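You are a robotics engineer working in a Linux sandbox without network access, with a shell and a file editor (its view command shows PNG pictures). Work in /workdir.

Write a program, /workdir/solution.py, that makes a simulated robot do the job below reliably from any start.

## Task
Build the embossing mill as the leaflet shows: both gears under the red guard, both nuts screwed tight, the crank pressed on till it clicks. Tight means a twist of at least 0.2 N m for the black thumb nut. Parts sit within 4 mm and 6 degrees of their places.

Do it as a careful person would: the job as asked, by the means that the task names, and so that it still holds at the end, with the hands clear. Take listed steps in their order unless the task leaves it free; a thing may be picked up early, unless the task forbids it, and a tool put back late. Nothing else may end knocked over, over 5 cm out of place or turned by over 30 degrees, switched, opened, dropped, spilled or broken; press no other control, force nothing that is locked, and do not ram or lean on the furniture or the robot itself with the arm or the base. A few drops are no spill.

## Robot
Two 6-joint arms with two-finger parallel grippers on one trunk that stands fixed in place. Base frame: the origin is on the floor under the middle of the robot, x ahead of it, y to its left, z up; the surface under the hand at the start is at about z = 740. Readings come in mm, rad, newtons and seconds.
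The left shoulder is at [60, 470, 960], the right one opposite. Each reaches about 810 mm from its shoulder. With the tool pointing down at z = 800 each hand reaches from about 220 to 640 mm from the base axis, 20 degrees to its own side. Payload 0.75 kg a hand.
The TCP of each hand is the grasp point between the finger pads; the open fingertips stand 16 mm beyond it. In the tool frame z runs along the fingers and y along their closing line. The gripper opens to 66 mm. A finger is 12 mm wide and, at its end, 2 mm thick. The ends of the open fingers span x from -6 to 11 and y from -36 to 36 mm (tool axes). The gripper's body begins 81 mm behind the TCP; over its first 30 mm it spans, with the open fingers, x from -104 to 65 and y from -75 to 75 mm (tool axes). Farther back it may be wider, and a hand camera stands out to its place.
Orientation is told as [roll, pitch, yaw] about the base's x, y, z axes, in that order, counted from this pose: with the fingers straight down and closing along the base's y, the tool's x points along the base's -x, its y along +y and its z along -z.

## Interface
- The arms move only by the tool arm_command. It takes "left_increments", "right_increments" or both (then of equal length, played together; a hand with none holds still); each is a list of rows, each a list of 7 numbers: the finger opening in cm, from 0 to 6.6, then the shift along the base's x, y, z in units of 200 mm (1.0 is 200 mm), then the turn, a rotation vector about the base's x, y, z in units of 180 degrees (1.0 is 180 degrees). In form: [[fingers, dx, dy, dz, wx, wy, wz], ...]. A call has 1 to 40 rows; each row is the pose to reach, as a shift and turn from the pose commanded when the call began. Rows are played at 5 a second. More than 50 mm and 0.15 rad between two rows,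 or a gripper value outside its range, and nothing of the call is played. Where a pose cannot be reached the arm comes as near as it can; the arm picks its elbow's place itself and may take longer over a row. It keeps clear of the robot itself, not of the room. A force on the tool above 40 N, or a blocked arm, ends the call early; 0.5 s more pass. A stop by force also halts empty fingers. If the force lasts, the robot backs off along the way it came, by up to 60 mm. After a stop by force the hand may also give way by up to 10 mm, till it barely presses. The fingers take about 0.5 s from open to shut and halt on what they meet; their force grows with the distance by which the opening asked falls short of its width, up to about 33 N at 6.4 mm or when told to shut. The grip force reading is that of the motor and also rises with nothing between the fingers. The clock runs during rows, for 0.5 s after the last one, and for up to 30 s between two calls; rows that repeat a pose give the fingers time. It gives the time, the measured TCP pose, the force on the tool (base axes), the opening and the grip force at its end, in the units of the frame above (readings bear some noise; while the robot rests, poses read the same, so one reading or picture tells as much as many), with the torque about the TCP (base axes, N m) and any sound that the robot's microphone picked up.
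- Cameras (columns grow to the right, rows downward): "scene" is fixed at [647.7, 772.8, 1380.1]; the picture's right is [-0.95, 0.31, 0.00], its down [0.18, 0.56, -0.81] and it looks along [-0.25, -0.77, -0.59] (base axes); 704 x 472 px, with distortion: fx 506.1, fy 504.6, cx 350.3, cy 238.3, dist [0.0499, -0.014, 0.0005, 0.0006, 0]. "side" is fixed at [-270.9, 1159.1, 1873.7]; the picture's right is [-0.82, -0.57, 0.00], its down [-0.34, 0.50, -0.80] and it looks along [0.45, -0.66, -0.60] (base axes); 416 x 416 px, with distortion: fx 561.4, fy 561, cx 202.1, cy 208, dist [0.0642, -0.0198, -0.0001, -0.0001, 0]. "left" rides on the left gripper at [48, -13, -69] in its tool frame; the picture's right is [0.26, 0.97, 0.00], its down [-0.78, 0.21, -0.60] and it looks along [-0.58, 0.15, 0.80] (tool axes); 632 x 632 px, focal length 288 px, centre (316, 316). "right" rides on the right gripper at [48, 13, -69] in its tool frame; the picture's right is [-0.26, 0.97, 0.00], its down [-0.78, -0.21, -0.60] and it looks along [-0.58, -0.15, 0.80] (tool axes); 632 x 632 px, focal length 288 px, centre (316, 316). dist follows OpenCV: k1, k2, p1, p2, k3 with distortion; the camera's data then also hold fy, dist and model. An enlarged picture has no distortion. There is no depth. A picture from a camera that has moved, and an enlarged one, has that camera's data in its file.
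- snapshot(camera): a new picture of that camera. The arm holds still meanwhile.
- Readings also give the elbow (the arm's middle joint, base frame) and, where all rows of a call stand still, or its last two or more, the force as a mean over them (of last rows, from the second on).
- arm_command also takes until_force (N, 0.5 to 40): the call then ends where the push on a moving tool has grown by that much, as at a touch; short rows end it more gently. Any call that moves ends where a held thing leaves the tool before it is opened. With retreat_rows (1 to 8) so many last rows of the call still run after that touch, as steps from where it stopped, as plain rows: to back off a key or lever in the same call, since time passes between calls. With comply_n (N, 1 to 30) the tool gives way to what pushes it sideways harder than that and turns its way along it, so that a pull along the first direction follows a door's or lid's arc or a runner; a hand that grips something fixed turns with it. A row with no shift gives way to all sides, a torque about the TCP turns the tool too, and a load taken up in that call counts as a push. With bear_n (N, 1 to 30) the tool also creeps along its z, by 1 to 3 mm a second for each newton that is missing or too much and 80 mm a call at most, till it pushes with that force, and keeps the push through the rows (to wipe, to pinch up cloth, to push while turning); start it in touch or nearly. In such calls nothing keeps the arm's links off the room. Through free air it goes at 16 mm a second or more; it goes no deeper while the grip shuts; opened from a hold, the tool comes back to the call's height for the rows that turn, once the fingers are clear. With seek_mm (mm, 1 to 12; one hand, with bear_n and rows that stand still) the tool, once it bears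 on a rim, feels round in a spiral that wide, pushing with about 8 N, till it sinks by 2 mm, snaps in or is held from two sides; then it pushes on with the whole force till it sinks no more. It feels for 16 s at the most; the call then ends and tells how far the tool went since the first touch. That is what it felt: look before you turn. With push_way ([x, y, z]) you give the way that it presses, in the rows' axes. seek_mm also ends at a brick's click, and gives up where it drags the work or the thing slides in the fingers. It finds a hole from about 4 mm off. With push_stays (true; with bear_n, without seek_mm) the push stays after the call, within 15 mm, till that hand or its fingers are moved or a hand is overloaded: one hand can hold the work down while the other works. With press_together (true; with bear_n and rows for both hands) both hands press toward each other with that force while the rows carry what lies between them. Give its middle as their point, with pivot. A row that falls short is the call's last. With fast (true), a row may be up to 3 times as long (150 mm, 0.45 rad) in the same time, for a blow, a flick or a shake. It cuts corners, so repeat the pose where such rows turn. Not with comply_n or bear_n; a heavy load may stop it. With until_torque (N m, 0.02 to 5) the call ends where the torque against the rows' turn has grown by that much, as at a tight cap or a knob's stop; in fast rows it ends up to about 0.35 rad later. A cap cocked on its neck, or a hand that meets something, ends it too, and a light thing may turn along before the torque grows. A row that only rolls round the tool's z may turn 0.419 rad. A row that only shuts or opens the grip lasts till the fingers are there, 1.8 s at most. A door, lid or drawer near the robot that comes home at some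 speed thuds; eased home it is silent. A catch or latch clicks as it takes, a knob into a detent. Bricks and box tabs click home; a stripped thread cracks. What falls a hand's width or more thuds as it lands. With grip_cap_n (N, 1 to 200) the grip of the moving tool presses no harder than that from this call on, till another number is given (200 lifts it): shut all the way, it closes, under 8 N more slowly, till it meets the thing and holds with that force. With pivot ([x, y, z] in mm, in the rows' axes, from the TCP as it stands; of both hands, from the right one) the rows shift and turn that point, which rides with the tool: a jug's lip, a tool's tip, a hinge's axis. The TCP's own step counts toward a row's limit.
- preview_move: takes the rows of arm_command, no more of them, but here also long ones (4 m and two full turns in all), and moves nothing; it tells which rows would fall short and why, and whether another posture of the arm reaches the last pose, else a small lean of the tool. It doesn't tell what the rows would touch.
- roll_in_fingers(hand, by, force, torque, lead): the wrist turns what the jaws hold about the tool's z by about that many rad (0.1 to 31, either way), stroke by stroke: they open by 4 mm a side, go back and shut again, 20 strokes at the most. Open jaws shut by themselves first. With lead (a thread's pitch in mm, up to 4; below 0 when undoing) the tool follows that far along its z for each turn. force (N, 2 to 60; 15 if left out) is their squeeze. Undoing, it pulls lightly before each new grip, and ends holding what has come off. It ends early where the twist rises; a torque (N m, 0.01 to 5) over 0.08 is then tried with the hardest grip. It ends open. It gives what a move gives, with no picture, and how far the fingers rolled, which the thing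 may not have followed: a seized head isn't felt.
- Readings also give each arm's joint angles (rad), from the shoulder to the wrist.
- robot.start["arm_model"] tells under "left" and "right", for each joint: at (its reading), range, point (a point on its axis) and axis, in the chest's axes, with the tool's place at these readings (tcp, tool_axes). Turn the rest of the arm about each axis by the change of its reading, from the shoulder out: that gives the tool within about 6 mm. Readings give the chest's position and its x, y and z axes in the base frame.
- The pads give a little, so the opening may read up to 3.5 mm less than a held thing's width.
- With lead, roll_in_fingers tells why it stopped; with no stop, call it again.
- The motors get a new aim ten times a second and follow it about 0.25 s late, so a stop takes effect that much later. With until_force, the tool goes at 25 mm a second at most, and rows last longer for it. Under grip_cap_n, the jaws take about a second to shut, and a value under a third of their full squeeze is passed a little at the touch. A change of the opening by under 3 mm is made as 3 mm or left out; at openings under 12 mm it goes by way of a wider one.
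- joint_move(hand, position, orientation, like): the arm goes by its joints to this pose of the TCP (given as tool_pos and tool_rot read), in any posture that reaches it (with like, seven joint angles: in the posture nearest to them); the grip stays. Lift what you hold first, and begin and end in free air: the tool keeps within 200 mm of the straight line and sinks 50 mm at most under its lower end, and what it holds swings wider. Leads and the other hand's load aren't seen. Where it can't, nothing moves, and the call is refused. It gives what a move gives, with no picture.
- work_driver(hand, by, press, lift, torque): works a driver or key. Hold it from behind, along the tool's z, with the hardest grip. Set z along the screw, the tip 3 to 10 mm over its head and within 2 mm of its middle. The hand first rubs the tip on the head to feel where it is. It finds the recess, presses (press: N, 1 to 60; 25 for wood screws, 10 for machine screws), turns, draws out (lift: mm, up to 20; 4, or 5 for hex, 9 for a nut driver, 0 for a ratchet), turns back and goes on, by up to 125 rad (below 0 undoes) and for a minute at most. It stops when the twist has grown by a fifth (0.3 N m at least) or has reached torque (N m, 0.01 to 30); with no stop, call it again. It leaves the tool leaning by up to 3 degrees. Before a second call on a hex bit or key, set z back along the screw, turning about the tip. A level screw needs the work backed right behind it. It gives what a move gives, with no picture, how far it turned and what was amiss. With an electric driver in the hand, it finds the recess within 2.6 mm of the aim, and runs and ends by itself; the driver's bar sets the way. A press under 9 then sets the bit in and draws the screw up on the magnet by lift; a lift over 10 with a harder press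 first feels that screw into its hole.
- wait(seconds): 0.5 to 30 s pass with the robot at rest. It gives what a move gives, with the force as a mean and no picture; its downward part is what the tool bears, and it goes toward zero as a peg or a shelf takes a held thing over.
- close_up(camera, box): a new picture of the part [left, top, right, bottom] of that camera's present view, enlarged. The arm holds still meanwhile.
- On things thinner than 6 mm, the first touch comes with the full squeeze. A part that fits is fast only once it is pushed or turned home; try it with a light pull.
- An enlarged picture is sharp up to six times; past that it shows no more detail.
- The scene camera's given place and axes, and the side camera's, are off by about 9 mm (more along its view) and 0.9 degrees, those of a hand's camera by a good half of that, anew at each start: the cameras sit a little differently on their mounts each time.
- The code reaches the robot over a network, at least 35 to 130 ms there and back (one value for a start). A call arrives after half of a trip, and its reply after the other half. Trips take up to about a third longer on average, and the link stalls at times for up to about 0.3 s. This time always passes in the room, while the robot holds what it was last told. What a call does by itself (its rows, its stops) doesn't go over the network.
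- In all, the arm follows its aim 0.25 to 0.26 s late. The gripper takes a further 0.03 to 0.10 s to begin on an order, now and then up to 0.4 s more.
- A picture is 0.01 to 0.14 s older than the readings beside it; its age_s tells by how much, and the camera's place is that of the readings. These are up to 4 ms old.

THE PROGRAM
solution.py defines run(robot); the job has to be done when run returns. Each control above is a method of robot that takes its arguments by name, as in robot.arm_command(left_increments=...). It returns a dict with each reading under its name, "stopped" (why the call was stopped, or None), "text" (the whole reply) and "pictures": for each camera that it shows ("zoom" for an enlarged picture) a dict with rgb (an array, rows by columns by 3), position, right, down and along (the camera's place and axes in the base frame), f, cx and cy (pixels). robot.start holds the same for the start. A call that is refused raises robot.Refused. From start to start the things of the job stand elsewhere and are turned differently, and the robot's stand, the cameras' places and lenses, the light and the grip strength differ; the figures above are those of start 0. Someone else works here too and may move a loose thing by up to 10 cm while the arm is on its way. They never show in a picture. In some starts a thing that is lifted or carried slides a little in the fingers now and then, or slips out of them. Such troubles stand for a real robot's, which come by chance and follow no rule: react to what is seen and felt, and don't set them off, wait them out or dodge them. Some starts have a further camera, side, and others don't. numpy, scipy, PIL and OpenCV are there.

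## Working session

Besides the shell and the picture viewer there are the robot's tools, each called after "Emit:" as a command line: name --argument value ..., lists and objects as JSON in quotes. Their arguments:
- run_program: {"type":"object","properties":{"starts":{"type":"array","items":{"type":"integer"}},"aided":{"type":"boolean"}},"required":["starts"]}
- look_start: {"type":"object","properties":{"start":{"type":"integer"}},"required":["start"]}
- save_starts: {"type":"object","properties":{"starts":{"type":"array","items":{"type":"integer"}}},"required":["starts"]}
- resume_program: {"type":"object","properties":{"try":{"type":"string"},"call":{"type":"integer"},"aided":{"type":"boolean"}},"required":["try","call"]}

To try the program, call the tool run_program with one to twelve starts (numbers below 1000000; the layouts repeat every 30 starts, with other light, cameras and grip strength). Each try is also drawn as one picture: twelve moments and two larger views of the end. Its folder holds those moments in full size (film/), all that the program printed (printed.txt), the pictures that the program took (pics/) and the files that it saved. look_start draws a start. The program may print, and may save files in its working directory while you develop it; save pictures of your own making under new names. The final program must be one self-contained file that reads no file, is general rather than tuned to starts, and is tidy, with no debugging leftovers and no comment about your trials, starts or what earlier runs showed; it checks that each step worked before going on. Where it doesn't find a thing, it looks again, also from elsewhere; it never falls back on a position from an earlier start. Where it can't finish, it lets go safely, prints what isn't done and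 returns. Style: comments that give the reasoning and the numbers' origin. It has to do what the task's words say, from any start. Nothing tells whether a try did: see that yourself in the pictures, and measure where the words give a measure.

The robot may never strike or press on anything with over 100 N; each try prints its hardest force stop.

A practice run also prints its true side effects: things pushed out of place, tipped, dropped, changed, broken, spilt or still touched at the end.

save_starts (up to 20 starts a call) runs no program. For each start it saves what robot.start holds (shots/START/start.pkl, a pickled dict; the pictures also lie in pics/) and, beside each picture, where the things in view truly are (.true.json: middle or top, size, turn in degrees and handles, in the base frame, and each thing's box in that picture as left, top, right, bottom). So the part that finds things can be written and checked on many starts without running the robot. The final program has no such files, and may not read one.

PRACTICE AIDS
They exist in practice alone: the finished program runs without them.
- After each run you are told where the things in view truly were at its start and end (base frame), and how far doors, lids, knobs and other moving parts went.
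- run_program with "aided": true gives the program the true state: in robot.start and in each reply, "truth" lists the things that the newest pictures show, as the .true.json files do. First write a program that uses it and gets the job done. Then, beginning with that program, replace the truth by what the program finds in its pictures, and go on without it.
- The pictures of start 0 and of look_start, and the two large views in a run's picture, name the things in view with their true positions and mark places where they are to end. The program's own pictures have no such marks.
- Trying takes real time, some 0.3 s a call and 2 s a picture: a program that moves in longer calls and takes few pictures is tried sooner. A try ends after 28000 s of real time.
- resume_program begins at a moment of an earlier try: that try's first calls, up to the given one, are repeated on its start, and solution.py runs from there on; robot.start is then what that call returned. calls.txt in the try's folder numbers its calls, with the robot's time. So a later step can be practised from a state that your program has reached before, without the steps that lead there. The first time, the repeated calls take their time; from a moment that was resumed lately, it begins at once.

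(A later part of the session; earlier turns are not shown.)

```bash
cd /workdir && cat src/f_calibration.py src/g_kinds.py
```

```text
# ----------------------------------------------------------------------------------------
# Looking through a hand camera, and learning from what it shows where the hands truly are.
# ----------------------------------------------------------------------------------------

class View(Picture):
    """A hand camera's picture, with the joint readings and the opening when it was taken."""

    def __init__(self, arm, data):
        super().__init__(data['rgb'], data['f'], data['cx'], data['cy'])
        arm.read_picture(data)
        self.arm, self.q, self.gap = arm, arm.q, arm.gap

    def camera(self, errors=None):
        return self.arm.tool(self.q, errors) @ self.arm.mount

    def shows(self, points):
        """The share of these points of the room that lie within the picture."""
        return self.holds(self.project(apply(inv(self.camera()), points))).mean()

    def fingers(self):
        """The fingers as things that hide others."""
        back = inv(self.arm.mount)
        return [(FINGERS[side], back @ pose((0, side * self.gap / 2, 0)), 1.0) for side in (1, -1)]


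def whole_view(arm):
    return View(arm, arm.robot.snapshot(camera=arm.name)['pictures'][arm.name])


def close_view(arm, points, margin_mm):
    """An enlarged picture of these points of the room and `margin_mm` round them."""
    wide = arm.robot.start['pictures'][arm.name]
    size = wide['rgb'].shape[0]
    P = apply(inv(arm.tool() @ arm.mount), points)
    depth = np.maximum(P[:, 2:], 30.0)
    uv = (P[:, :2] / depth * wide['f'] + size / 2).clip(0, size)
    low, high = uv.min(0), uv.max(0)
    half = np.clip((high - low).max() / 2 + margin_mm * wide['f'] / depth.mean(), size / 12, size / 2 - 1)
    centre = ((low + high) / 2).clip(half, size - half)
    box = [int(round(v)) for v in (*(centre - half), *(centre + half))]
    return View(arm, arm.robot.close_up(camera=arm.name, box=box)['pictures']['zoom'])


def find_mount(arm, view):
    """Finds where the camera sits on the hand from the edges of the open fingers."""
    told = inv(arm.told_mount)
    guesses = [shifted(told, (x, y, z)) for z in range(-18, 19, 3) for x in (-8, 0, 8) for y in (-8, 0, 8)]
    fits = [fit_edges(FINGER_EDGES, T, view, told, spread(6, 0.6), reach_mm=2)
            for _, T in search(FINGER_EDGES, guesses, view, 5, keep=4)]
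    best = max(fits, key=lambda fit: fit.score)
    arm.mount = inv(best.T)
    return best.score


class Calibration:
    """A Kalman filter over both arms' reading errors and the base's place on the table.

    Every picture of the base tells the camera's pose relative to it, so the base serves as the
    calibration target; its being flat on the table fixes the height and the lean.
    """

    def __init__(self, arms):
        self.arms = arms
        self.place = np.zeros(3)        # the base's x, y and heading
        self.cov = np.diag(np.r_[READING_ERRORS, READING_ERRORS, 100, 100, 1] ** 2)

    def base(self, place=None):
        x, y, heading = self.place if place is None else place
        return pose((x, y, TABLE_Z), rot_z(heading))

    def loosen(self, mm, deg):
        """The base may have been moved by about this much."""
        self.cov[22:, 22:] += np.diag(np.array([mm, mm, deg * DEG]) ** 2)

    def restart(self, point):
        """All that is known of the base is that it stands within about 20 mm of this point."""
        self.place = np.r_[point[:2], self.place[2]]
        self.cov[22:], self.cov[:, 22:] = 0, 0
        self.loosen(20, 180)

    def expect(self, view):
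        """Where the base should show, how that depends on the state, and the encoders' noise."""
        arm = view.arm
        own = np.r_[np.arange(11) + 11 * self.arms.index(arm), 22, 23, 24]

        def seen(x):
            return inv(view.camera(x[:11])) @ self.base(x[11:])

        x = np.r_[arm.errors, self.place]
        T = seen(x)
        H = np.zeros((6, 25))
        H[:, own] = np.array([change(T, seen(x + step)) for step in 1e-5 * np.eye(14)]).T / 1e-5
        joints = H[:, own[:6]]
        return T, H, joints @ joints.T * ENCODER_NOISE ** 2 + spread(0.15, 0.04)

    def surprise(self, view, fit):
        """How far a fit is from what the filter expects. Chance gives about 6."""
        T, H, noise = self.expect(view)
        miss = change(T, fit.T)
        return miss @ np.linalg.solve(H @ self.cov @ H.T + noise + np.linalg.inv(fit.info + 1e-9 * np.eye(6)), miss)

    def learn(self, view, fit):
        """Takes in a fit of the base."""
        x = start = np.r_[self.arms[0].errors, self.arms[1].errors, self.place]
        for _ in range(4):
            T, H, noise = self.expect(view)
            gain = self.cov @ H.T @ np.linalg.inv(H @ self.cov @ H.T + noise + np.linalg.inv(fit.info + 1e-9 * np.eye(6)))
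            x = start + gain @ (change(T, fit.T) + H @ (x - start))
            self.arms[0].errors, self.arms[1].errors, self.place = x[:11], x[11:22], x[22:]
        self.cov = self.cov - gain @ H @ self.cov
        # The links also bend a little with the posture, so old pictures must count for less.
        joints = np.arange(6) + 11 * self.arms.index(view.arm)
        self.cov[joints, joints] += 0.0005 ** 2
        self.cov = (self.cov + self.cov.T) / 2

    def fit_base(self, view, blockers, doubt=0.0):
        """The best fit of the base near where the filter expects it, or `doubt` mm farther."""
        T, H, noise = self.expect(view)
        cov = H @ self.cov @ H.T + noise + spread(doubt / 2, doubt / 6)
        shape = SHAPES['base']
        mm, turn = np.sqrt(np.trace(cov[:3, :3])), np.sqrt(T[:3, 2] @ cov[3:, 3:] @ T[:3, 2])
        guesses = [T]
        if mm > 2.5 or turn > 1.5 * DEG:
            n = int(min(2.5 * turn, np.pi) / (4 * DEG))
            guesses = [nudge(T, np.r_[unit(T[:3, 3]) * z, T[:3, 2] * a * 4 * DEG])
                       for a in range(-n, n + 1) for z in ((-10, 0, 10) if mm > 8 else (0,))]
            guesses = [G for _, G in search(shape, guesses, view, min(3 * mm, 60), blockers)] or [T]
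        loose = 4 * cov + spread(1.0, 0.5)
        fits = [fit_edges(shape, G, view, T, loose, blockers, reach_mm=np.clip(mm, 2, 5)) for G in guesses]
        best = max(fits, key=lambda fit: fit.score)
        return best if best.score > 0.55 or doubt else self.fit_base(view, blockers, 12.0)
# ----------------------------------------------------------------------------------------
# How each kind of part can be gripped, how it can lie, and where it belongs.
# ----------------------------------------------------------------------------------------

X, Y = np.eye(3)[:2]
FINGER_SKIN = {side: shape.skin for side, shape in FINGERS.items()}
PALM_SKIN = PALM.skin[np.unique(np.floor(PALM.skin / 11), axis=0, return_index=True)[1]]
# The room that each point of the hand is to keep: none at the tips, 6 mm from the palm on.
HAND_SLACK = (0.06 * (TIP_Z - np.vstack([FINGER_SKIN[1], FINGER_SKIN[-1], PALM_SKIN])[:, 2]) - 1).clip(0, 6)


def hand_points(gap):
    return np.vstack([FINGER_SKIN[1] + Y * gap / 2, FINGER_SKIN[-1] - Y * gap / 2, PALM_SKIN])


def pinches(line, point, width, depth, cost=0.0, low=False, tip_x=TIP_X, sides=32):
    """Grips that close along `line` on `point`, the tips `depth` beyond it, from every side.

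    On a `low` part, slanting grips go less deep, for a corner of the tips then hangs lower.
    """
    first = unit(np.cross(line, Y if abs(line[1]) < 1e-6 else X if abs(line[0]) < 1e-6 else UP))
    grips = []
    for k in range(sides):
        along = rot_exp(line * 2 * np.pi * k / sides) @ first
        tips = point + along * (depth - 5 * low * abs(np.sin(4 * np.pi * k / sides)))
        for y in (line, -line):
            R = np.c_[np.cross(y, along), y, along]
            grips.append((pose(tips - R @ (tip_x, 0, TIP_Z), R), width, cost))
    return grips


def across(axis, point, width, depth, lean, count):
    """Grips across a round body, leaning along its axis by `lean` degrees at the most."""
    lines = [rot_exp(axis * np.pi * k / count) @ Y for k in range(count)]
    return [grip for line in lines for grip in pinches(line, point, width, depth)
            if abs(grip[0][:3, 2] @ axis) <= np.sin(lean * DEG)]


def spins(axis, count):
    return [rot_exp(axis * 2 * np.pi * k / count) for k in range(count)]


def leaning(axis, side, degrees):
    """The way down in the frame of a part that has toppled about `axis`."""
    return rot_exp(axis * side * degrees * DEG) @ -UP


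class Kind:
    """grips: tool poses in the part's frame; turns: those that leave it looking the same;
    rests: the ways down in which it can lie; stands: those in which it can be put down."""

    def __init__(self, name, weight, grips, turns, rests, stands):
        self.name, self.shape, self.weight = name, SHAPES[name], weight
        self.turns, self.rests, self.stands = turns, rests, stands
        # Turned end for end, or the guard back to front, these keep their outline.
        flips = {'guard': (rot_x, rot_z), 'bronze': (rot_x,), 'white': (rot_x,)}.get(name, ())
        self.flips = [pose(self.shape.middle, turn(np.pi)) @ pose(-self.shape.middle) for turn in flips]
        self.leans = (0, 18, 36) if self.shape.radius < 30 else (0, 12)
        # The scores of a fit that is believable, and of one that can be trusted by itself.
        # Shiny round parts show their edges less well than the others, and the red guard better.
        self.least, self.clear = (0.35, 0.43) if name in ('steel', 'brass', 'crank') else (0.42, 0.55)
        if name == 'guard':
            self.least = self.clear = 0.61
        # The large flat parts score 0.65 or more in their seats, and up to 0.55 lying across them.
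        self.seated = 0.61 if name in ('plate', 'guard', 'table') else self.least
        grips = [(G, width, cost) for G, width, cost in grips
                 if self.shape.distance(apply(G, hand_points(width + 4))).min() > 0.8]
        self.grips = np.array([G for G, _, _ in grips])
        self.widths = np.array([width for _, width, _ in grips])
        self.costs = np.array([cost for _, _, cost in grips])

    def apart(self, A, B):
        """How far any corner moves from one pose to the other, turns that don't show left out."""
        corners = apply(A, self.shape.corners)
        return min(np.linalg.norm(apply(B @ pose(R=R), self.shape.corners) - corners, axis=1).max() for R in self.turns)

    def angle(self, A, B):
        """The turn from one pose to the other; for a round part, that of its axis."""
        R = A[:3, :3].T @ B[:3, :3]
        if len(self.turns) > 4:
            axis = unit(rot_log(self.turns[1]))
            return np.arccos(np.clip(axis @ R @ axis, -1, 1))
        return min(norm(rot_log(R @ turn)) for turn in self.turns)

    def resting(self, down, heading=0.0, at=(0, 0, 0)):
        """Its pose when it lies on a level face at `at`, with the middle over that point."""
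        other = X if abs(down[0]) < 0.7 else Y
        x = unit(other - down * (other @ down))
        R = rot_z(heading) @ np.array([x, np.cross(x, down), -down])
        offset = -R @ self.shape.middle
        offset[2] = (self.shape.corners @ down).max()
        return pose(offset + at, R)


def bearing(name, weight, heights, turns, rests):
    """Held by the flanges' faces for fitting; in other ways only to be fetched or turned over."""
    grips = [g for z in heights for g in pinches(X, UP * z, 20.8, 1.0, low=name == 'bronze')]
    grips += [g for z in heights[:1] for g in pinches(Y, UP * z, 30.0, 5.0, 0.5, low=True)]
    grips += [g for y in (-10, 10) for g in pinches(UP, Y * y, 2 * SHAPES[name].high[2], 3.0, 0.8, low=True)]
    return Kind(name, weight, grips, turns, rests, rests)


def roller(name, weight, balance):
    return Kind(name, weight, across(X, X * balance, 30.0, 7.0, 35, 12), spins(X, 24), [-UP], [])


def guard():
    grips = [g for z, cost in ((88, 0.0), (78, 0.3)) for g in pinches(Y, np.array([-2.0, 0, z]), 50.0, 3.0, cost)]
    grips += [g for z, cost in ((52, 0.3), (30, 0.5), (12, 0.7)) for g in pinches(Y, np.array([-2.0, 0, z]), 50.0, 3.0, cost)]
    grips += [g for y in (-19, 19) for z in (60, 80) for g in pinches(X, np.array([0.0, y, z]), 18.8, 3.0, 0.5)]
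    return Kind('guard', 0.4, grips, [np.eye(3)], [-UP, -X, X, Y, UP], [-UP, -X, X])


def feed_table():
    grips = [g for y, cost in ((0, 0.0), (-10, 0.1), (10, 0.1), (-16, 0.3), (16, 0.3))
             for g in pinches(X, np.array([0, y, 56.4]), 58.0, 4.5, cost)]
    grips += [g for x in (0, -12, 12) for g in pinches(Y, np.array([x, 0, 56.4]), 44.0, 4.5, 0.1)]
    grips += pinches(Y, UP * 35, 13.5, 3.0, 0.2) + pinches(X, UP * 35, 23.3, 3.0, 0.2)
    grips += [g for x, y in ((-21, 0), (21, 0), (0, -15), (0, 15), (-21, -14), (21, -14), (-21, 14), (21, 14))
              for g in pinches(UP, np.array([x, y, 56.4]), 7.2, 3.0, 0.4)]
    # Toppled, it lies on an edge of its top and the end of its stem.
    lying = [leaning(axis, side, degrees) for side in (1, -1) for axis, degrees in ((X, 73.9), (Y, 71.8))]
    return Kind('table', 1.0, grips, spins(UP, 2), [-UP, *lying[:2], UP], [-UP, *lying])


def crank():
    """Held by its hub for fitting; by its knob only to be fetched from a crowded place."""
    knob = [(G, width, 1.0) for G, width, _ in across(X, np.array([38.0, 0, -48.5]), 20.0, 6.0, 25, 6)]
    return Kind('crank', 0.6, across(X, X * 7.0, 20.0, 6.0, 35, 12) + knob, spins(X, 24), [Y, -Y], [Y, -Y])


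def nut():
    """Its axis is kept on the tool's, so that the wrist can turn it."""
    grips = [g for k in range(6) for g in pinches(rot_z(k * np.pi / 6) @ Y, UP * 0, 25.6, 2.5, low=True)]
    return Kind('nut', 0.2, grips, spins(UP, 12), [-UP, UP, X], [-UP, X])


KINDS = {kind.name: kind for kind in (
    Kind('base', 0.0, [g for x in (-POST_X, POST_X) for g in pinches(Y, np.array([x, 0, 42]), 47.8, 0.0)]
         + [g for x in (-POST_X, POST_X) for y in (-17.7, 17.7) for g in pinches(X, np.array([x, y, 30]), 13.4, 0.0, 0.3)],
         [np.eye(3)], [-UP], []),
    bearing('bronze', 0.5, (-3.0,), spins(UP, 2), [-UP, X, Y, UP]),
    bearing('spacer', 0.2, (5.5, -5.5), spins(UP, 2) + [rot_x(np.pi), rot_y(np.pi)], [-UP, X, Y]),
    bearing('white', 0.1, (2.0,), spins(UP, 2), [-UP, X, Y, UP]),
    roller('steel', 4.0, -6.0),
    roller('brass', 4.0, -4.0),
    Kind('plate', 1.0, [g for x in (0, -15, 15, -28, 28) for depth in (4.0, 2.0)
                        for g in pinches(Y, X * x, 50.0, depth, (x / 30) ** 2 + 0.2 * (4 - depth), low=depth < 4)],
         spins(UP, 2), [-UP], [-UP]),
    nut(), guard(), feed_table(), crank(),
)}


class Seat:
    """A part's place in the mill. It goes in against `way`, and can first touch `rise` out,
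    where it has to be lined up within `play`.

    It is let go `early` where the fingers would otherwise meet the roller below. A part with a
    `foot` (half its size along x and y) stands in a socket, and is brought in from outside.
    A part that has to be made fast can sit anywhere within its `run` along that way.
    """

    def __init__(self, kind, position, rise, play=1.0, way=UP, early=0.0, foot=None, run=(0, 0)):
        self.kind, self.T = KINDS[kind], pose(position)
        self.rise, self.play, self.way, self.early, self.foot, self.run = rise, play, way, early, foot, run
        self.outward = unit(np.multiply(position, (1, 1, 0))) * (foot is not None)
        self.outset = way * (rise + 25) + 30 * self.outward
        self.sides = [np.cross(UP, self.outward) * s for s in (1, -1)]
        self.thing, self.fast, self.done = None, False, False
        self.failed = []            # the hand's turns in fittings that came to nothing

    def corner(self, side):
        """An outer corner of the seated part's foot."""
        return self.T[:3, 3] + np.r_[self.foot, 0] * (self.outward + side)

    def leaning(self, side, share=1.0, inward=0.0, height=0.0):
        """The move from the seat that leans the part onto an outer corner of its foot, by this
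        `share` of the full lean, with that corner so far within and above the socket's own."""
        foot, corner = np.r_[self.foot, 0], self.corner(side)
        # Beyond 13 degrees the foot would be wider than the socket.
        turn = sum(np.cross(UP, way) * min(2 / abs(foot @ way), 13 * DEG) * part
                   for way, part in ((self.outward, share), (side, share ** 2)))
        within = inward * self.outward + max(inward, 1.25 * inward) * side       # the long side has more room
        return pose(corner + UP * (self.rise + height) - within, rot_exp(turn)) @ pose(-corner)


def leaflet():
    """The leaflet's steps 2 to 11. The heights are the slot's floor plus the bearings below."""
    ends = (POST_X, -POST_X)
    steel, brass = SLOT_FLOOR + 14, SLOT_FLOOR + 45
    plate = POST_TOP + 8
    return ([Seat('bronze', (x, 0, steel - 7), POST_TOP - SLOT_FLOOR) for x in ends]
            + [Seat('steel', (0, 0, steel), POST_TOP - steel + 6)]
            + [Seat('spacer', (x, 0, steel + 15.5), POST_TOP - steel) for x in ends]
            + [Seat('brass', (0, 0, brass), POST_TOP - brass + 6)]
            + [Seat('white', (x, 0, brass + 9), POST_TOP - brass, early=7.0) for x in ends]
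            + [Seat('plate', (0, 0, POST_TOP + 4), STUD_TOP - POST_TOP)]
            + [Seat('nut', (x, np.sign(x) * STUD_Y, plate + 7), STUD_TOP - plate, 0.7, run=(0, 8)) for x in ends]
            + [Seat('guard', (-66.35, 0, SOCKET_FLOOR), DECK_Z - SOCKET_FLOOR, foot=(9.4, 25.0))]
            + [Seat('table', (0, y, SOCKET_FLOOR), DECK_Z - SOCKET_FLOOR, foot=(11.6, 6.75))
               for y in (49.95, -49.95)]
            + [Seat('crank', (61, 0, brass), 12.0, 0.6, way=X, run=(-8, 10))])
```

```bash
cd /workdir && cat src/h_room.py src/i_planning.py
```

```text
# ----------------------------------------------------------------------------------------
# The room: where things are, and how the hands keep clear of them.
# ----------------------------------------------------------------------------------------

STAND_X, STAND_Z = 175.0, 845.0     # the robot's own stand juts out over the table this far
BACK_X, WALL_Y = 820.0, -600.0      # beyond these stand the leaflet's top and the walls
SHELF = (390.0, 535.0, 1125.0)      # the near upper corner of the shelf unit left of the table
MAT_Z, HOLDER_Z = TABLE_Z + 8, TABLE_Z + 22
STAND = Shape([box((40, STAND_X), (-250, 250), (TABLE_Z, STAND_Z))], (), 100.0)
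FAR = 20.0                          # clearances above this are all the same to us


class Thing:
    """A part or a fixture; `cov` is how well its pose is known."""

    def __init__(self, shape, T, kind=None, cov=None):
        self.shape, self.T, self.kind, self.cov = shape, T, kind, cov
        self.fitted = None          # its pose in the mill's frame, once it is in the mill
        self.origin = T             # where it was last picked up
        self.lost = False           # it was not seen where it should be
        self.sureness = [0.0, 0.0]  # log odds that it is not end for end, and not back to front
        self.balked = []            # the ways in which it did not follow a shove
        self.failed = []            # the hand's turns in grips of it that came to nothing
        self.blocked = []           # its grips that something unseen kept the fingers from

    def centre(self):
        return apply(self.T, self.shape.middle)

    def corners(self):
        return apply(self.T, self.shape.corners)


def furniture_clearance(P):
    x, y, z = P[..., 0], P[..., 1], P[..., 2]
    return np.minimum.reduce([z - TABLE_Z, BACK_X - x, y - WALL_Y, np.maximum(x - STAND_X, z - STAND_Z),
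                              np.maximum.reduce([SHELF[0] - x, SHELF[1] - y, z - SHELF[2]])])


def on_table(points, things):
    """Which points are well within the table, whose left end lies about 200 mm beyond the mats."""
    y = np.vstack([thing.corners() for thing in things if not thing.kind] + [STAND.corners])[:, 1]
    return (points[..., 1] < y.max() + 130) & (points[..., 1] > y.min())


def clearance(points, slack, things):
    """The least room between these points (less each one's slack) and the things or furniture."""
    least = min((furniture_clearance(points) - slack).min(), FAR)
    low, high = points.min(0) - FAR, points.max(0) + FAR
    for thing in things:
        centre, shape = thing.centre(), thing.shape
        if norm(centre - centre.clip(low, high)) < shape.radius:
            P = apply(inv(thing.T), points)
            near = (np.maximum(shape.low - P, P - shape.high).max(1) < least + slack)
            if near.any():
                least = min(least, (shape.distance(P[near]) - slack[near]).min())
    return float(least)


def hand_clearance(T, gap, things):
    return clearance(apply(T, hand_points(gap)), HAND_SLACK, things)


def arm_clearance(arm, q, things):
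    """Of the hand, the forearm (35 mm thick each way) and what the hand holds."""
    T = arm.tool(q)
    elbow, wrist = arm.frames(q)[2][2:4]
    points = [apply(T, hand_points(arm.gap)), np.linspace(elbow, wrist, 12)]
    if arm.held:
        points.append(apply(T @ arm.hold, arm.held.shape.skin))
    slack = np.r_[HAND_SLACK, [35.0] * 12, np.zeros(len(points[-1]) if arm.held else 0)]
    return clearance(np.vstack(points), slack, [thing for thing in things if thing is not arm.held])


def raised(q, angle):
    """The shoulder lifts the hand, and the wrist keeps it level as far as its range goes."""
    return q + np.array([0, -angle, 0, 0, min(angle * np.cos(q[3]), max(2.05 - q[4], 0)), 0])


def climb(arm, q, top):
    """Readings that take the hand up to this height: straight up at first, if it reaches, and
    then by the shoulder, which gives about 450 mm for each radian."""
    T = arm.tool(q)
    above = arm.solve(shifted(T, UP * min(top - T[2, 3], 70)))
    stops = [above] if above[2] > 0.4 and above[4] < 2.1 and abs(above - q).max() < 0.6 else [q]
    return stops + [raised(stops[0], (top - arm.tool(stops[0])[2, 3]) / 450)]


def sidestep(arm, q, things):
    """Readings up to 40 mm to one side, where there is the most room."""
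    steps = arm.solve(np.array([shifted(arm.tool(q), np.r_[way, 15]) for way in circle(40.0, sides=8)]))
    return max([q] + [step for step in steps if abs(step - q).max() < 0.5], key=lambda step: arm_clearance(arm, step, things))


def ways(arm, goal, things):
    """Series of joint readings that lead to `goal`, the shorter ones first."""
    yield [goal]
    for aside in (False, True):
        first, last = (sidestep(arm, q, things) if aside else q for q in (arm.q, goal))
        for inward, rise in itertools.product((False, True), (40, 90, 160, 230)):
            top = max(arm.tool()[2, 3], arm.tool(goal)[2, 3]) + rise
            up, down = [first] + climb(arm, first, top), climb(arm, last, top)[::-1] + [last]
            # A wrist that turns sweeps wide, and has the most room over the middle of the table.
            waist = max(first[0], last[0], 0.6)
            yield up + [np.r_[waist, q[1:]] for q in (up[-1], down[0]) if inward] + down + [goal]


def route(arm, goal, things):
    """The shortest way to `goal` that keeps clear, or else the clearest. Near its ends it need
    not be much clearer than they are."""
    ends = [(q, arm_clearance(arm, q, things)) for q in (arm.q, goal)]
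    least, clearest = FAR - 10, None
    for stops in ways(arm, goal, things):
        short = 0.0
        for q in np.vstack([np.linspace(a, b, int(4 * arm.row_size(a, b)) + 2)[1:] for a, b in zip([arm.q] + stops, stops)]):
            needed = min(FAR - 2, *(room - 1 + 10 * max(arm.row_size(q, end) - 1.5, 0) for end, room in ends))
            short = max(short, needed - arm_clearance(arm, q, things))
            if short > least:
                break
        if short < least - 1 or short == 0:
            least, clearest = short, stops
        if least < 1.5:
            break
    if least > 0: note('   NARROW', least, [room for _, room in ends])
    if not clearest:
        raise Setback('there is no clear way')
    return clearest


CELL, CORNER, CELLS = 2.0, np.array([100.0, -650.0]), (400, 650)     # a grid over the table
GROUND_POINTS = np.insert(np.indices(CELLS).transpose(1, 2, 0) * CELL + CORNER, 2, MAT_Z, 2)


def ground_mask(groups):
    """The cells within the outline of any of these groups of points, seen from above."""
    mask = np.zeros(CELLS, np.uint8)
    for points in groups:
        cells = ((points[:, 1::-1] - CORNER[::-1]) / CELL).round().astype(np.int32)
        cv2.fillConvexPoly(mask, cv2.convexHull(cells), 1)
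    return mask > 0


def at_cells(grid, points):
    cells = ((points[..., :2] - CORNER) / CELL).round().astype(int).clip(0, np.array(CELLS) - 1)
    return grid[cells[..., 0], cells[..., 1]]


class Ground:
    """How far each point of the table is from the nearest of these things."""

    def __init__(self, things):
        free = ~ground_mask(thing.corners() for thing in things)
        self.distances = cv2.distanceTransform(free.astype(np.uint8), cv2.DIST_L2, 5).clip(0, 1000) * CELL

    def room(self, points):
        return at_cells(self.distances, points)
# ----------------------------------------------------------------------------------------
# Choosing grips. A part goes straight to its seat if one grip serves at both ends; if not, it
# is put down on the way, nearer or turned over, and gripped anew. Costs are in units of risk,
# weighed by judgement: one more grip counts 2.
# ----------------------------------------------------------------------------------------

REGRIP = 2.0
BACK_OFF = 30.0         # the last stretch before a grip is straight along the fingers
HAND_HULL = np.vstack([FINGERS[side].corners + Y * side * 20 for side in (1, -1)] + [PALM.corners])


def strain(arm, tools):
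    """The cost of working with the tool at these poses; infinite where it cannot."""
    costs = np.full(tools.shape[:-2], np.inf)
    steep = np.argwhere(-tools[..., 2, 2] > np.cos(58 * DEG))
    for first in range(0, len(steep), 4000):        # in lots, to spare memory
        index = tuple(steep[first:first + 4000].T)
        T = tools[index]
        q = np.nan_to_num(arm.solve(T))
        tilt = np.arccos(-T[:, 2, 2].clip(-1, 1))
        # Near full stretch the elbow (bent 1.15 rad at 540 mm, 0.45 at 600) hardly steers the hand.
        cost = 6 * (1.15 - q[:, 2]).clip(0, None) ** 2 + 1.2 * tilt ** 2 + 0.1 * q[:, 3] ** 2 + 0.01 * q[:, 5] ** 2
        # Far out and low down it is the shoulder's stop that limits the reach, so it is used in full.
        cost += 12 * (q[:, 1] - arm.high[1] + 0.12).clip(0, None)
        fine = (((q > arm.low + 0.1) & (q < arm.high - (0.1, 0.02, 0.1, 0.1, 0.1, 0.1))).all(1)
                & (q[:, 2] > 0.42) & (q[:, 2] < 2.6) & (q[:, 4] > 0.25) & (abs(q[:, 3]) < 1.7))
        hull = HAND_HULL @ np.swapaxes(T[fine, :3, :3], 1, 2) + T[fine, None, :3, 3]
        room = furniture_clearance(hull)
        cost[fine] += 0.04 * (15 - room[:, -len(PALM.corners):].min(1, initial=FAR)).clip(0, None)
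        fine[fine] = room.min(1, initial=FAR) > 0
        costs[index] = np.where(fine, cost, np.inf)
    return costs


def backed(T, mm):
    return shifted(T, -mm * T[:3, 2])


def by_the_tips(point, R, tip_x=TIP_X):
    """The tool's pose that has the fingertips at this point."""
    return pose(point, R) @ pose((-tip_x, 0, -TIP_Z))


def lifted(T, d):
    T = T.copy()
    T[..., :3, 3] += d
    return T


def lifting(arm, tools):
    """The strain of taking a thing up, or putting it down, at these poses."""
    return np.maximum(strain(arm, tools), strain(arm, lifted(tools, UP * 40)))


def crowding(room):
    """The cost of passing things by so little; the hand's place is good to about 1.5 mm."""
    return np.inf if room < 0.5 else 0.12 * max(4.5 - room, 0) ** 2


def best_opening(T, width, things):
    """(cost, opening) for coming in to a grip: wide is surer, unless it is crowded."""
    options = []
    for spare, cost in ((14, 0.0), (7, 0.4)):
        gap = min(width + spare, FULL_GAP)
        room = hand_clearance(T, gap, things)
        for back in (12, BACK_OFF) if room > 0.5 else ():
            room = min(room, hand_clearance(shifted(T, -back * T[:3, 2]), gap, things))
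        options.append((cost + crowding(room), gap))
        if options[0][0] < 0.4:
            break
    return min(options)


def grounded(thing, things):
    """Its pose, lifted out of the mat or table into which the readings' errors may have sunk it."""
    corners = thing.corners()
    sunk = -clearance(corners, np.zeros(len(corners)), [other for other in things if not other.kind])
    return shifted(thing.T, UP * np.clip(sunk, 0, 5))


def likeness(tools, failures):
    """The cost of turning the hand as in an attempt that failed: 1, and half of it 17 degrees off."""
    return sum(np.exp(8 * ((tools[..., :3, :3] * R).sum((-1, -2)) - 3)) for R in failures)


def pick_costs(arm, thing, things):
    kind = thing.kind
    tools = grounded(thing, things) @ kind.grips
    costs = lifting(arm, tools) + kind.costs
    costs[np.isinf(strain(arm, lifted(tools, -BACK_OFF * tools[:, :3, 2])))] = np.inf
    for g in np.flatnonzero(costs < np.inf):
        costs[g] += best_opening(tools[g], kind.widths[g], things)[0]
    tips = apply_each(kind.grips, (TIP_X, 0, TIP_Z))
    for g in thing.blocked:         # what stopped the fingers there will also stop those of similar grips
        costs += 2 * ((abs(kind.grips[:, :3, 1] @ kind.grips[g, :3, 1]) > 0.7) & (np.linalg.norm(tips - tips[g], axis=1) < 20))
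    return costs + likeness(tools, thing.failed)


def leaning_strain(arm, tools):
    """Leaned toward the robot, the camera can come down behind the edge of its stand."""
    eyes = apply_each(tools, arm.mount[:3, 3])
    sights = eyes[..., None, :] + (tools[..., :3, 3] - eyes)[..., None, :] * np.linspace(0, 0.6, 7)[:, None] - 15 * UP
    return 0.3 * strain(arm, tools) + 0.1 * (12 - furniture_clearance(sights).min(-1)).clip(0, None)


def seat_costs(arm, seat, base, things):
    """For each grip the least cost of fitting the part, and the part's pose in the mill for it."""
    kind = seat.kind
    goals = np.array([seat.T @ pose(R=R) for R in kind.turns])
    out = base[:3, :3] @ seat.way
    tools = lifted((base @ goals)[:, None] @ kind.grips, out * seat.early)
    costs = 1.5 * np.maximum(strain(arm, tools), strain(arm, lifted(tools, base[:3, :3] @ seat.outset - out * seat.early)))
    if kind.name == 'nut':
        costs[tools[..., 2, 2] > -0.999] = np.inf
        costs += 0.3 * (np.nan_to_num(arm.solve(tools))[..., 5] * arm.sign + 1).clip(0, None)     # room for a first stroke
    if kind.name == 'crank':
        costs[:, kind.costs > 0] = np.inf
    if seat.foot:
        # From outside, the camera sees down the part's side, and so where its foot is.
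        sight = unit(apply_each(tools, arm.mount[:3, 3]) - (base @ seat.T)[:3, 3])
        costs += 3 * (0.45 - sight @ base[:3, :3] @ seat.outward).clip(0, None)
        costs += np.minimum(*(leaning_strain(arm, (base @ seat.leaning(side) @ goals)[:, None] @ kind.grips) for side in seat.sides))
    costs += 0.5 * likeness(tools, seat.failed)
    known = {}
    for s, g in np.argwhere(costs < np.inf):
        key = tuple(tools[s, g].round(2).ravel())
        if key not in known:
            known[key] = crowding(hand_clearance(tools[s, g], kind.widths[g] + 5, things) + 1)
        costs[s, g] += known[key] + kind.costs[g]
    return costs.min(0), goals[costs.argmin(0)]


def lying_places(kind, spots):
    return [kind.resting(down, k * np.pi / 8, (*spot, TABLE_Z)) for spot in spots for down in kind.stands for k in range(16)]


def free_spots(arms, things, radius):
    """Bare places on the table for a part: a few for each arm, and one that both can reach."""
    ground = Ground(things)
    grid = np.stack(np.meshgrid(np.arange(270, 560, 10.0), np.arange(-450, 451, 10.0)), -1).reshape(-1, 2)
    room = ground.room(grid) * on_table(grid, things)
    grid, room = grid[room > radius + 12], room[room > radius + 12]
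    reach = [np.linalg.norm(grid - arm.shoulder[:2], axis=1) for arm in arms]
    spots = []
    for miss, count in [(abs(r - 400) / 4, 4) for r in reach] + [(np.maximum(*reach), 1)]:
        merit = np.minimum(room, 110) - miss
        for _ in range(count if len(grid) else 0):
            spots.append(grid[merit.argmax()])
            merit = np.where(np.linalg.norm(grid - spots[-1], axis=1) < 70, -np.inf, merit)
    return spots


class Step:
    """Which arm takes the part by which grip, and the pose to bring it to."""

    def __init__(self, cost, arm, grip, goal, final):
        self.cost, self.arm, self.grip, self.goal, self.final = cost, arm, grip, goal, final


def plan(arms, thing, seat, base, things, keep_free=()):
    """The first step of the cheapest way to its seat (without one: to a free spot), or None."""
    kind, others = thing.kind, [other for other in things if other is not thing]
    picks = np.array([pick_costs(arm, thing, others) for arm in arms])
    best = None
    if seat:
        ends, goals = map(np.array, zip(*[seat_costs(arm, seat, base, others) for arm in arms]))
        a, g = np.unravel_index((picks + ends).argmin(), picks.shape)
        best = Step(picks[a, g] + ends[a, g], arms[a], g, goals[a, g], True)
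    places = lying_places(kind, free_spots(arms, others + list(keep_free), kind.shape.radius))
    if places and not (best and best.cost < REGRIP + 0.5):
        lots = np.reshape(places, (-1, 16, 1, 4, 4))
        stages = np.array([np.vstack([lifting(arm, lot @ kind.grips) for lot in lots]) for arm in arms]) + kind.costs
        checked = np.zeros(stages.shape, bool)
        for _ in range(300):
            # Backward from the seat: the cost of all that is left once the part lies at each place.
            left, chains = ends if seat else np.zeros_like(picks), []
            for _ in range(3 if seat else 1):
                onward = stages + left[:, None]
                lying = onward.min((0, 2)) + REGRIP
                chains.append((onward, stages + lying[:, None]))
                left = chains[-1][1].min(1)
            totals = np.array([picks + down.min(1) for _, down in chains])
            k, a, g = np.unravel_index(totals.argmin(), totals.shape)
            if not totals[k, a, g] < (best.cost if best else np.inf):
                break
            step = Step(totals[k, a, g], arms[a], g, places[chains[k][1][a, :, g].argmin()], False)
            used = []
            for onward, down in chains[k::-1]:
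                p = down[a, :, g].argmin()
                used.append((a, p, g))
                a, g = np.unravel_index(onward[:, p].argmin(), picks.shape)
                used.append((a, p, g))
            # Room for the hand takes long to work out, so only the grips of this series get it.
            hoped = step.cost
            for a, p, g in {index for index in used if not checked[index]}:
                extra = best_opening(places[p] @ kind.grips[g], kind.widths[g], others)[0]
                checked[a, p, g] = True
                stages[a, p, g] += extra
                step.cost += extra
            best = step if not best or step.cost < best.cost else best
            if best.cost < hoped + 0.4:
                break
    return best if best and best.cost < np.inf else None
```

```bash
cd /workdir && cat src/j_seeing.py src/j_topview.py src/k_dragging.py
```

```text
# ----------------------------------------------------------------------------------------
# Finding a part's pose in the hand cameras' pictures.
# ----------------------------------------------------------------------------------------

SCATTER = np.random.default_rng(0).standard_normal((30, 6))


def screens(view, target, things):
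    """The fingers, the stand and the other things that may hide some of `target`, in the camera's frame."""
    back = inv(view.camera())
    aim = apply(back, target.centre())
    found = view.fingers() + [(STAND, back, 3.0)]
    for thing in things:
        at = apply(back, thing.centre())
        nearest = aim * np.clip(at @ aim / (aim @ aim), 0, 1)
        if thing is not target and norm(at - nearest) < thing.shape.radius + target.shape.radius:
            found.append((thing.shape, back @ thing.T, 0.3))
    return found


def refine(shape, T, cov, camera, view, blockers, slide=0.0, reach_mm=2.0):
    """Improves a pose and its covariance by one picture, taken from `camera` in the same frame.

    With `slide` the shape is also sought that many mm to the sides, turned as `cov` allows.
    Gives the fit, with its pose in that frame and the covariance as `cov`.
    """
    back = inv(camera)
    R = turned(back[:3, :3])
    prior, cov = back @ T, R @ cov @ R.T
    held = np.linalg.inv(cov)
    starts = [prior]
    if slide:
        guesses = [prior] + [nudge(prior, d) for d in SCATTER @ np.linalg.cholesky(cov).T]
        starts += [S for _, S in search(shape, guesses, view, slide, blockers, keep=4)]

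    def merit(fit):
        d = change(prior, fit.T)
        return fit.score - 0.002 * d @ held @ d

    fit = max((fit_edges(shape, S, view, prior, cov, blockers, reach_mm) for S in starts), key=merit)
    # Highlights and shadows make false edges close to the true ones, so a poor fit is shaken.
    for d in SCATTER[:12] @ np.linalg.cholesky(cov).T / 2:
        if slide and 0.25 < fit.score < 0.62:
            fit = max(fit, fit_edges(shape, nudge(fit.T, d), view, prior, cov, blockers, 1.2), key=merit)
    fit.T, fit.cov = camera @ fit.T, R.T @ np.linalg.inv(held + fit.info) @ R
    return fit


def other_way_round(thing, fit, camera, view, blockers):
    """A fit of the part turned round, once that has explained more of its recent pictures."""
    kind = thing.kind
    # Seen within 15 degrees of edge on, the guard's hollow cannot be told from its back.
    edge_on = abs(unit(apply(inv(fit.T), camera[:3, 3]) - kind.shape.middle)[0]) < 0.25
    for k, flip in enumerate(kind.flips[:1] if edge_on else kind.flips):
        other = refine(kind.shape, fit.T @ flip, spread(1, 1), camera, view, blockers)
        if max(fit.score, other.score) > kind.clear:
            odds = (evidence(kind.shape, fit) + 20) / (evidence(kind.shape, other) + 20)
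            thing.sureness[k] = min(thing.sureness[k] + np.log(odds), 0.8)
            note('  flip', k, kind.name, round(fit.score, 2), fit.count, round(other.score, 2), other.count, thing.sureness[k])
            if thing.sureness[k] < -0.1:
                thing.sureness[k] *= -1
                return other
    return None


def lying_poses(kind, down, lean):
    """The part lying that way down at every heading that differs, and tipped by `lean` degrees
    to every side, as when it rests on a mat's edge."""
    same = sum(R @ down @ down > 0.99 for R in kind.turns)
    count = 1 if same > 2 else (24 if kind.shape.radius < 35 or lean else 48) // same
    sides = spins(UP, 4 + lean // 4) if lean else [np.eye(3)]
    return [pose(R=rot_exp(side[0] * lean * DEG)) @ kind.resting(down, 2 * np.pi * k / count / same)
            for k in range(count) for side in sides]


def find(kind, view, at, reach_mm, blockers):
    """Seeks a part in each of its ways of lying, with its middle near the ray through `at`, a
    point of the face on which it lies. Gives (odds, pose, cov) for the few likeliest."""
    camera, shape = view.camera(), kind.shape
    ray, R = unit(at - camera[:3, 3]), turned(camera[:3, :3])
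    found = []
    for (rank, down), lean in itertools.product(enumerate(kind.rests), kind.leans):
        guesses = []
        for T in lying_poses(kind, down, lean):
            middle = apply(T, shape.middle)
            height = middle[2] - apply(T, shape.corners)[:, 2].min()
            guesses.append(inv(camera) @ shifted(T, at + ray * height / ray[2] - middle))
        # Parts mostly lie level and the usual way up; a roller's cradle lifts it by 6 mm more.
        odds = (1.0 if rank == 0 else 0.9) * (0.85 if lean else 1.0)
        cov = spread((4, 4, 5), (7, 7, 7) if lean else (1.5, 1.5, 4))
        for _, S in search(shape, guesses, view, reach_mm, blockers, keep=3):
            fit = fit_edges(shape, S, view, S, R.T @ cov @ R, blockers, 2.5)
            after = R @ np.linalg.inv(R.T @ np.linalg.inv(cov) @ R + fit.info) @ R.T
            found.append((odds * evidence(shape, fit), odds, camera @ fit.T, after))
    kept = []
    for merit, odds, T, cov in sorted(found, key=lambda result: -result[0]):
        if merit > 0 and all(kind.apart(T, other) > 2.5 for _, other, _ in kept):
            kept.append((odds, T, cov))
    return kept[:4]


def gear_first(T, view):
    """A roller's edges hardly tell its ends apart, but the gear's teeth make the picture busy."""
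    ring = np.vstack([np.insert(circle(r, sides=40), 0, x, 1) for r in (12, 14, 16) for x in (-65, -63, -61)])
    image = view.level(1)[..., 1]
    slope = np.hypot(cv2.Scharr(image, -1, 1, 0), cv2.Scharr(image, -1, 0, 1))
    ways, busy = [T, T @ pose(R=rot_z(np.pi))], []
    for way in ways:
        P = apply(inv(view.camera()) @ way, ring)
        keep = view.holds(view.project(P), 1)
        for shape, place, grow in view.fingers():
            keep &= ~shape.hides(apply(inv(place), P), inv(place)[:3, 3], grow)
        u, v = view.project(P[keep]).round().astype(int).T
        # An end that doesn't show counts as halfway between a gear (1 to 2) and a mat (0.2 to 0.5).
        busy.append(np.median(slope[v, u]) if keep.mean() > 0.3 else 0.7)
    return ways[int(busy[1] > 1.5 * busy[0])]


def evidence(shape, fit):
    """About how many mm of edge a fit explains beyond what chance gives."""
    return max(fit.score - 0.35, 0) * fit.count * shape.step
# ----------------------------------------------------------------------------------------
# The table from above: a whole picture, laid flat on it, tells by colour where things stand.
# Colours are taken in logarithms and against the wood's own, which cancels light and camera.
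# ----------------------------------------------------------------------------------------

WORK_AREA = (GROUND_POINTS[..., 0] > 205) & (GROUND_POINTS[..., 0] < BACK_X) & (abs(GROUND_POINTS[..., 1] + 30) < 560)


def morph(mask, operation, mm):
    size = int(mm / CELL) | 1
    return cv2.morphologyEx(mask.astype(np.uint8), operation, cv2.getStructuringElement(cv2.MORPH_ELLIPSE, (size, size))) > 0


def patches(mask, least_area):
    """The connected parts of a mask that have at least so many square mm."""
    count, labels, stats, _ = cv2.connectedComponentsWithStats(mask.astype(np.uint8))
    return [labels == k for k in range(1, count) if stats[k, cv2.CC_STAT_AREA] * CELL ** 2 >= least_area]


def slab(patch, top, lean=0.0):
    """The smallest box round a patch, from the table up to `top`, leaning away from the robot."""
    points = GROUND_POINTS[patch][:, :2].astype(np.float32)
    middle, size, degrees = cv2.minAreaRect(points)
    foot = np.insert(cv2.boxPoints(((0, 0), np.add(size, CELL), degrees)), 2, 0, 1)
    shape = Shape([Solid(foot, foot + (top - TABLE_Z) * np.array([lean, 0, 1]))], (), 20.0)
    return Thing(shape, pose((*middle, TABLE_Z)))


class TopView:
    """`seen` marks the cells that the picture shows well, `masks` those of each colour."""

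    def __init__(self, view):
        camera = view.camera()
        self.eye = camera[:3, 3]
        P = apply(inv(camera), GROUND_POINTS)
        uv = view.project(P)
        seen = WORK_AREA & view.holds(uv, 2) & (P[..., 2] > 0) & (unit(self.eye - GROUND_POINTS)[..., 2] > np.cos(55 * DEG))
        for shape, place, _ in view.fingers():
            back = inv(place)
            seen[seen] = ~shape.hides(apply(back, P[seen]), back[:3, 3], 2.0)
        image = cv2.GaussianBlur(view.rgb.astype(np.float32), (0, 0), 0.6)
        log = np.log(cv2.remap(image, uv.astype(np.float32), None, cv2.INTER_LINEAR) + 4)
        warmth = log[..., 0] - log[..., 2]
        log -= np.median(log[seen & (warmth > np.percentile(warmth[seen], 80) - 0.12)], 0)
        bright, red, blue = log[..., 1], log[..., 0] - log[..., 1], log[..., 2] - log[..., 1]

        def around(values):
            return cv2.medianBlur((values * seen * 60 + 128).clip(0, 255).astype(np.uint8), 35) / 60 - 128 / 60

        # Measured (red, blue): wood (0, 0), mat (-0.25, 0.39), black, white and steel (-0.18, 0.34),
        # bronze (0.1, -0.35), brass (0, -0.2), the guard (0.85, 0.2), green paint (-0.53, 0.3).
        neutral = (blue > 0.2) & (red > -0.36) & (red < 0)
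        grey = neutral & ((red > -0.205) | (bright < around(bright) - 0.33) | (bright > 0.17))
        # On a mat, glinting bronze is no yellower than wood, but it is smaller than the wooden holder.
        warm = seen & (blue < around(blue) - 0.3)
        for patch in patches(warm, 900):
            warm &= ~patch
        masks = {'red': red > 0.42, 'green': red < -0.35, 'gold': ((blue < -0.14) | warm) & (red < 0.42), 'grey': grey,
                 'dark': grey & (bright < -0.1), 'light': grey & (bright > 0.12), 'mat': neutral & ~grey,
                 'wood': (abs(red) < 0.1) & (abs(blue) < 0.14)}
        self.seen = seen
        self.masks = {colour: morph(morph(mask & seen, cv2.MORPH_CLOSE, 6), cv2.MORPH_OPEN, 6) for colour, mask in masks.items()}
        self.bare = (self.masks['wood'] | self.masks['mat']) & ~self.masks['gold']
        # The leaflet is the one light patch beyond the parts that is wider than any of them.
        sheet = morph(self.masks['grey'] & (GROUND_POINTS[..., 0] > 640), cv2.MORPH_CLOSE, 30)
        sheet = cv2.morphologyEx(sheet.astype(np.uint8), cv2.MORPH_OPEN, np.ones((5, int(140 / CELL) | 1)))
        self.leaflet = ground_mask(GROUND_POINTS[patch] for patch in patches(sheet, 2500))

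    def flatten(self, P):
        """Where points above the table show on it."""
        return self.eye + (P - self.eye) * (MAT_Z - self.eye[2]) / np.minimum(P[..., 2:] - self.eye[2], -20)

    def cover(self, things):
        """The cells that these things hide."""
        return ground_mask(self.flatten(apply(thing.T, solid.corners)) for thing in things for solid in thing.shape.solids)

    def base_middle(self, others):
        """The base is the largest green patch. None if there is none."""
        green = self.masks['green'] & ~self.leaflet & ~self.cover(others)
        share = cv2.GaussianBlur(green.astype(np.float32), (0, 0), 50 / CELL)
        cell = np.unravel_index(share.argmax(), share.shape)
        if share[cell] < 0.32:      # the top plate, with a quarter of the base's area, gives 0.28
            return None
        return GROUND_POINTS[cell] + (self.eye - GROUND_POINTS[cell]) * 20 / (self.eye[2] - MAT_Z)
# ----------------------------------------------------------------------------------------
# The base is too heavy to lift, and mostly stands beyond where a hand can work from straight
# above. So it is first slid to a place that both arms reach, with the crank's end to the right.
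# Pulled by a post it swings round like a trailer, so pulls at the two ends also turn it.
# ----------------------------------------------------------------------------------------

WORKPLACE = np.array([306.0, 26.0, -88 * DEG])
FOOT_MIDDLE, FOOT_SPREAD = np.array([-8.0, 0.0]), 80.0      # of its friction, fitted to pulls
# Its friction is about 19 N, of which the wrist's lead makes up for 11. The joints' friction adds
# up to 18 N to the force reading, which stops the arm at 40 N: so pulls are slow.
DRAG_N, DRAG_ROW_MM = 11.0, 2.0
ELBOW_ROOM = 45.0       # parts nearer than this to the workplace are cleared away
FOOTPRINT = rounded((-84, 64), (-72, 72), 8.3)
FOOTPRINT = np.vstack([FOOTPRINT[::2]] + [np.linspace(a, b, 8)[1:-1] for a, b in
                                          zip(FOOTPRINT[4::5], np.roll(FOOTPRINT, -5, 0)[::5])])


def flat_turn(points, heading):
    c, s = np.cos(heading), np.sin(heading)
    return np.stack([c * points[..., 0] - s * points[..., 1], s * points[..., 0] + c * points[..., 1]], -1)


def dragged(place, pin, step, middle=FOOT_MIDDLE, radius=FOOT_SPREAD):
    """A thing's place (x, y, heading) after its point `pin` has been moved by a short step."""
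    lever = flat_turn(pin - middle, place[..., 2])
    turn = (lever[..., 0] * step[..., 1] - lever[..., 1] * step[..., 0]) / (radius ** 2 + (lever ** 2).sum(-1))
    at = place[..., :2] + flat_turn(pin, place[..., 2]) + step
    heading = place[..., 2] + turn
    return np.concatenate([at - flat_turn(pin, heading), heading[..., None]], -1)


def choose_workplace(fixtures, parts):
    """Near the usual one, clear of the mats, and where the fewest parts have to be moved."""
    def cost(place):
        rim = place[:2] + flat_turn(FOOTPRINT, place[2])
        area = Ground([Thing(SHAPES['base'], pose((*place[:2], TABLE_Z), rot_z(place[2])))])
        crowd = sum(area.room(part.corners()).min() < ELBOW_ROOM for part in parts)
        return 3 * max(14 - mats.room(rim).min(), 0) + 8 * crowd + 0.5 * misplacement(place, WORKPLACE)

    mats = Ground(fixtures)
    return min((WORKPLACE + (x, y, 0) for x in (-16, -8, 0, 8) for y in (-20, -10, 0, 10, 20)), key=cost)


def misplacement(place, goal):
    """In mm of pulling still to do: a radian of turning takes about 200. Beyond x = 340 no hand
    can reach round to the far feed table, and short of 280 the robot's stand is in the way of
    the near one, so straying toward either counts extra."""
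    return (np.linalg.norm(place[..., :2] - goal[:2], axis=-1) + 200 * abs(wrap(place[..., 2] - goal[2]))
            + 1.5 * (abs(place[..., 0] - 309) - 11).clip(0, None))


def plan_pulls(place, goal, arms, ground, stalled):
    """Pulls to begin with, best first: (what its series leaves to do, pin, step, count of steps).
    The first pull is to differ from the `stalled` steps."""
    pins = np.repeat([(POST_X, 0.0), (-POST_X, 0.0)], 24, 0)
    steps = np.tile(circle(10.0, sides=24), (2, 1))
    shoulders = np.array([arm.shoulder[:2] for arm in arms])

    def room(places):
        return ground.room(places[..., None, :2] + flat_turn(FOOTPRINT, places[..., None, 2])).min(-1)

    def reach(places):
        return (places[..., :2] + flat_turn(pins, places[..., 2]))[..., None, :] - shoulders

    def search(opening):
        """A beam search through the series that open with one of these pulls."""
        beam, paid, firsts = place[None], np.zeros(1), None
        for _ in range(7):
            places = np.repeat(beam[:, None], 48, 1)
            allowed = (np.linalg.norm(reach(places), axis=-1) < 715) & (opening[:, None] | (firsts is not None))
            cost = np.repeat(paid[:, None], 48, 1) + 12
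            cost += sum(25 * np.exp(steps @ step / 8 - 12.5) for step in stalled if firsts is None)
            least = np.minimum(room(beam), 8)[:, None] - 1
            found = []
            for count in range(1, 23):
                places = dragged(places, pins, steps)
                spare, ways = room(places), reach(places)
                far, radial = np.linalg.norm(ways, axis=-1), abs((unit(ways) * unit(steps)[:, None]).sum(-1))
                allowed &= (far < 715) & ((spare >= least) & (places[..., 0] > 262))[..., None]
                # A stretched arm shows the most friction when it moves along its own length.
                cost = cost + 0.5 + 0.3 * (18 - spare).clip(0, None) + ((0.02 + 0.04 * radial) * (far - 590).clip(0, None)).min(-1)
                parent, pull = np.nonzero(allowed.any(-1))
                first = pull * 100 + count if firsts is None else firsts[parent]
                found.append((places[parent, pull], cost[parent, pull], first))
            places, cost, first = (np.concatenate(column) for column in zip(*found))
            if not len(cost):
                return
            order = np.argsort(cost + misplacement(places, goal))
            cells = np.c_[places[order, :2] / 25, wrap(places[order, 2]) / 0.2].round()
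            order = order[np.sort(np.unique(cells, axis=0, return_index=True)[1])][:60]
            beam, paid, firsts = places[order], cost[order], first[order]
            yield from zip(paid + 2 * misplacement(beam, goal), misplacement(beam, goal), firsts)

    best = {}
    for _, left, first in sorted([*search(pins[:, 0] > 0), *search(pins[:, 0] < 0)]):
        best.setdefault(first, left)
    return [(left, pins[first // 100], steps[first // 100], first % 100) for first, left in best.items()]
```

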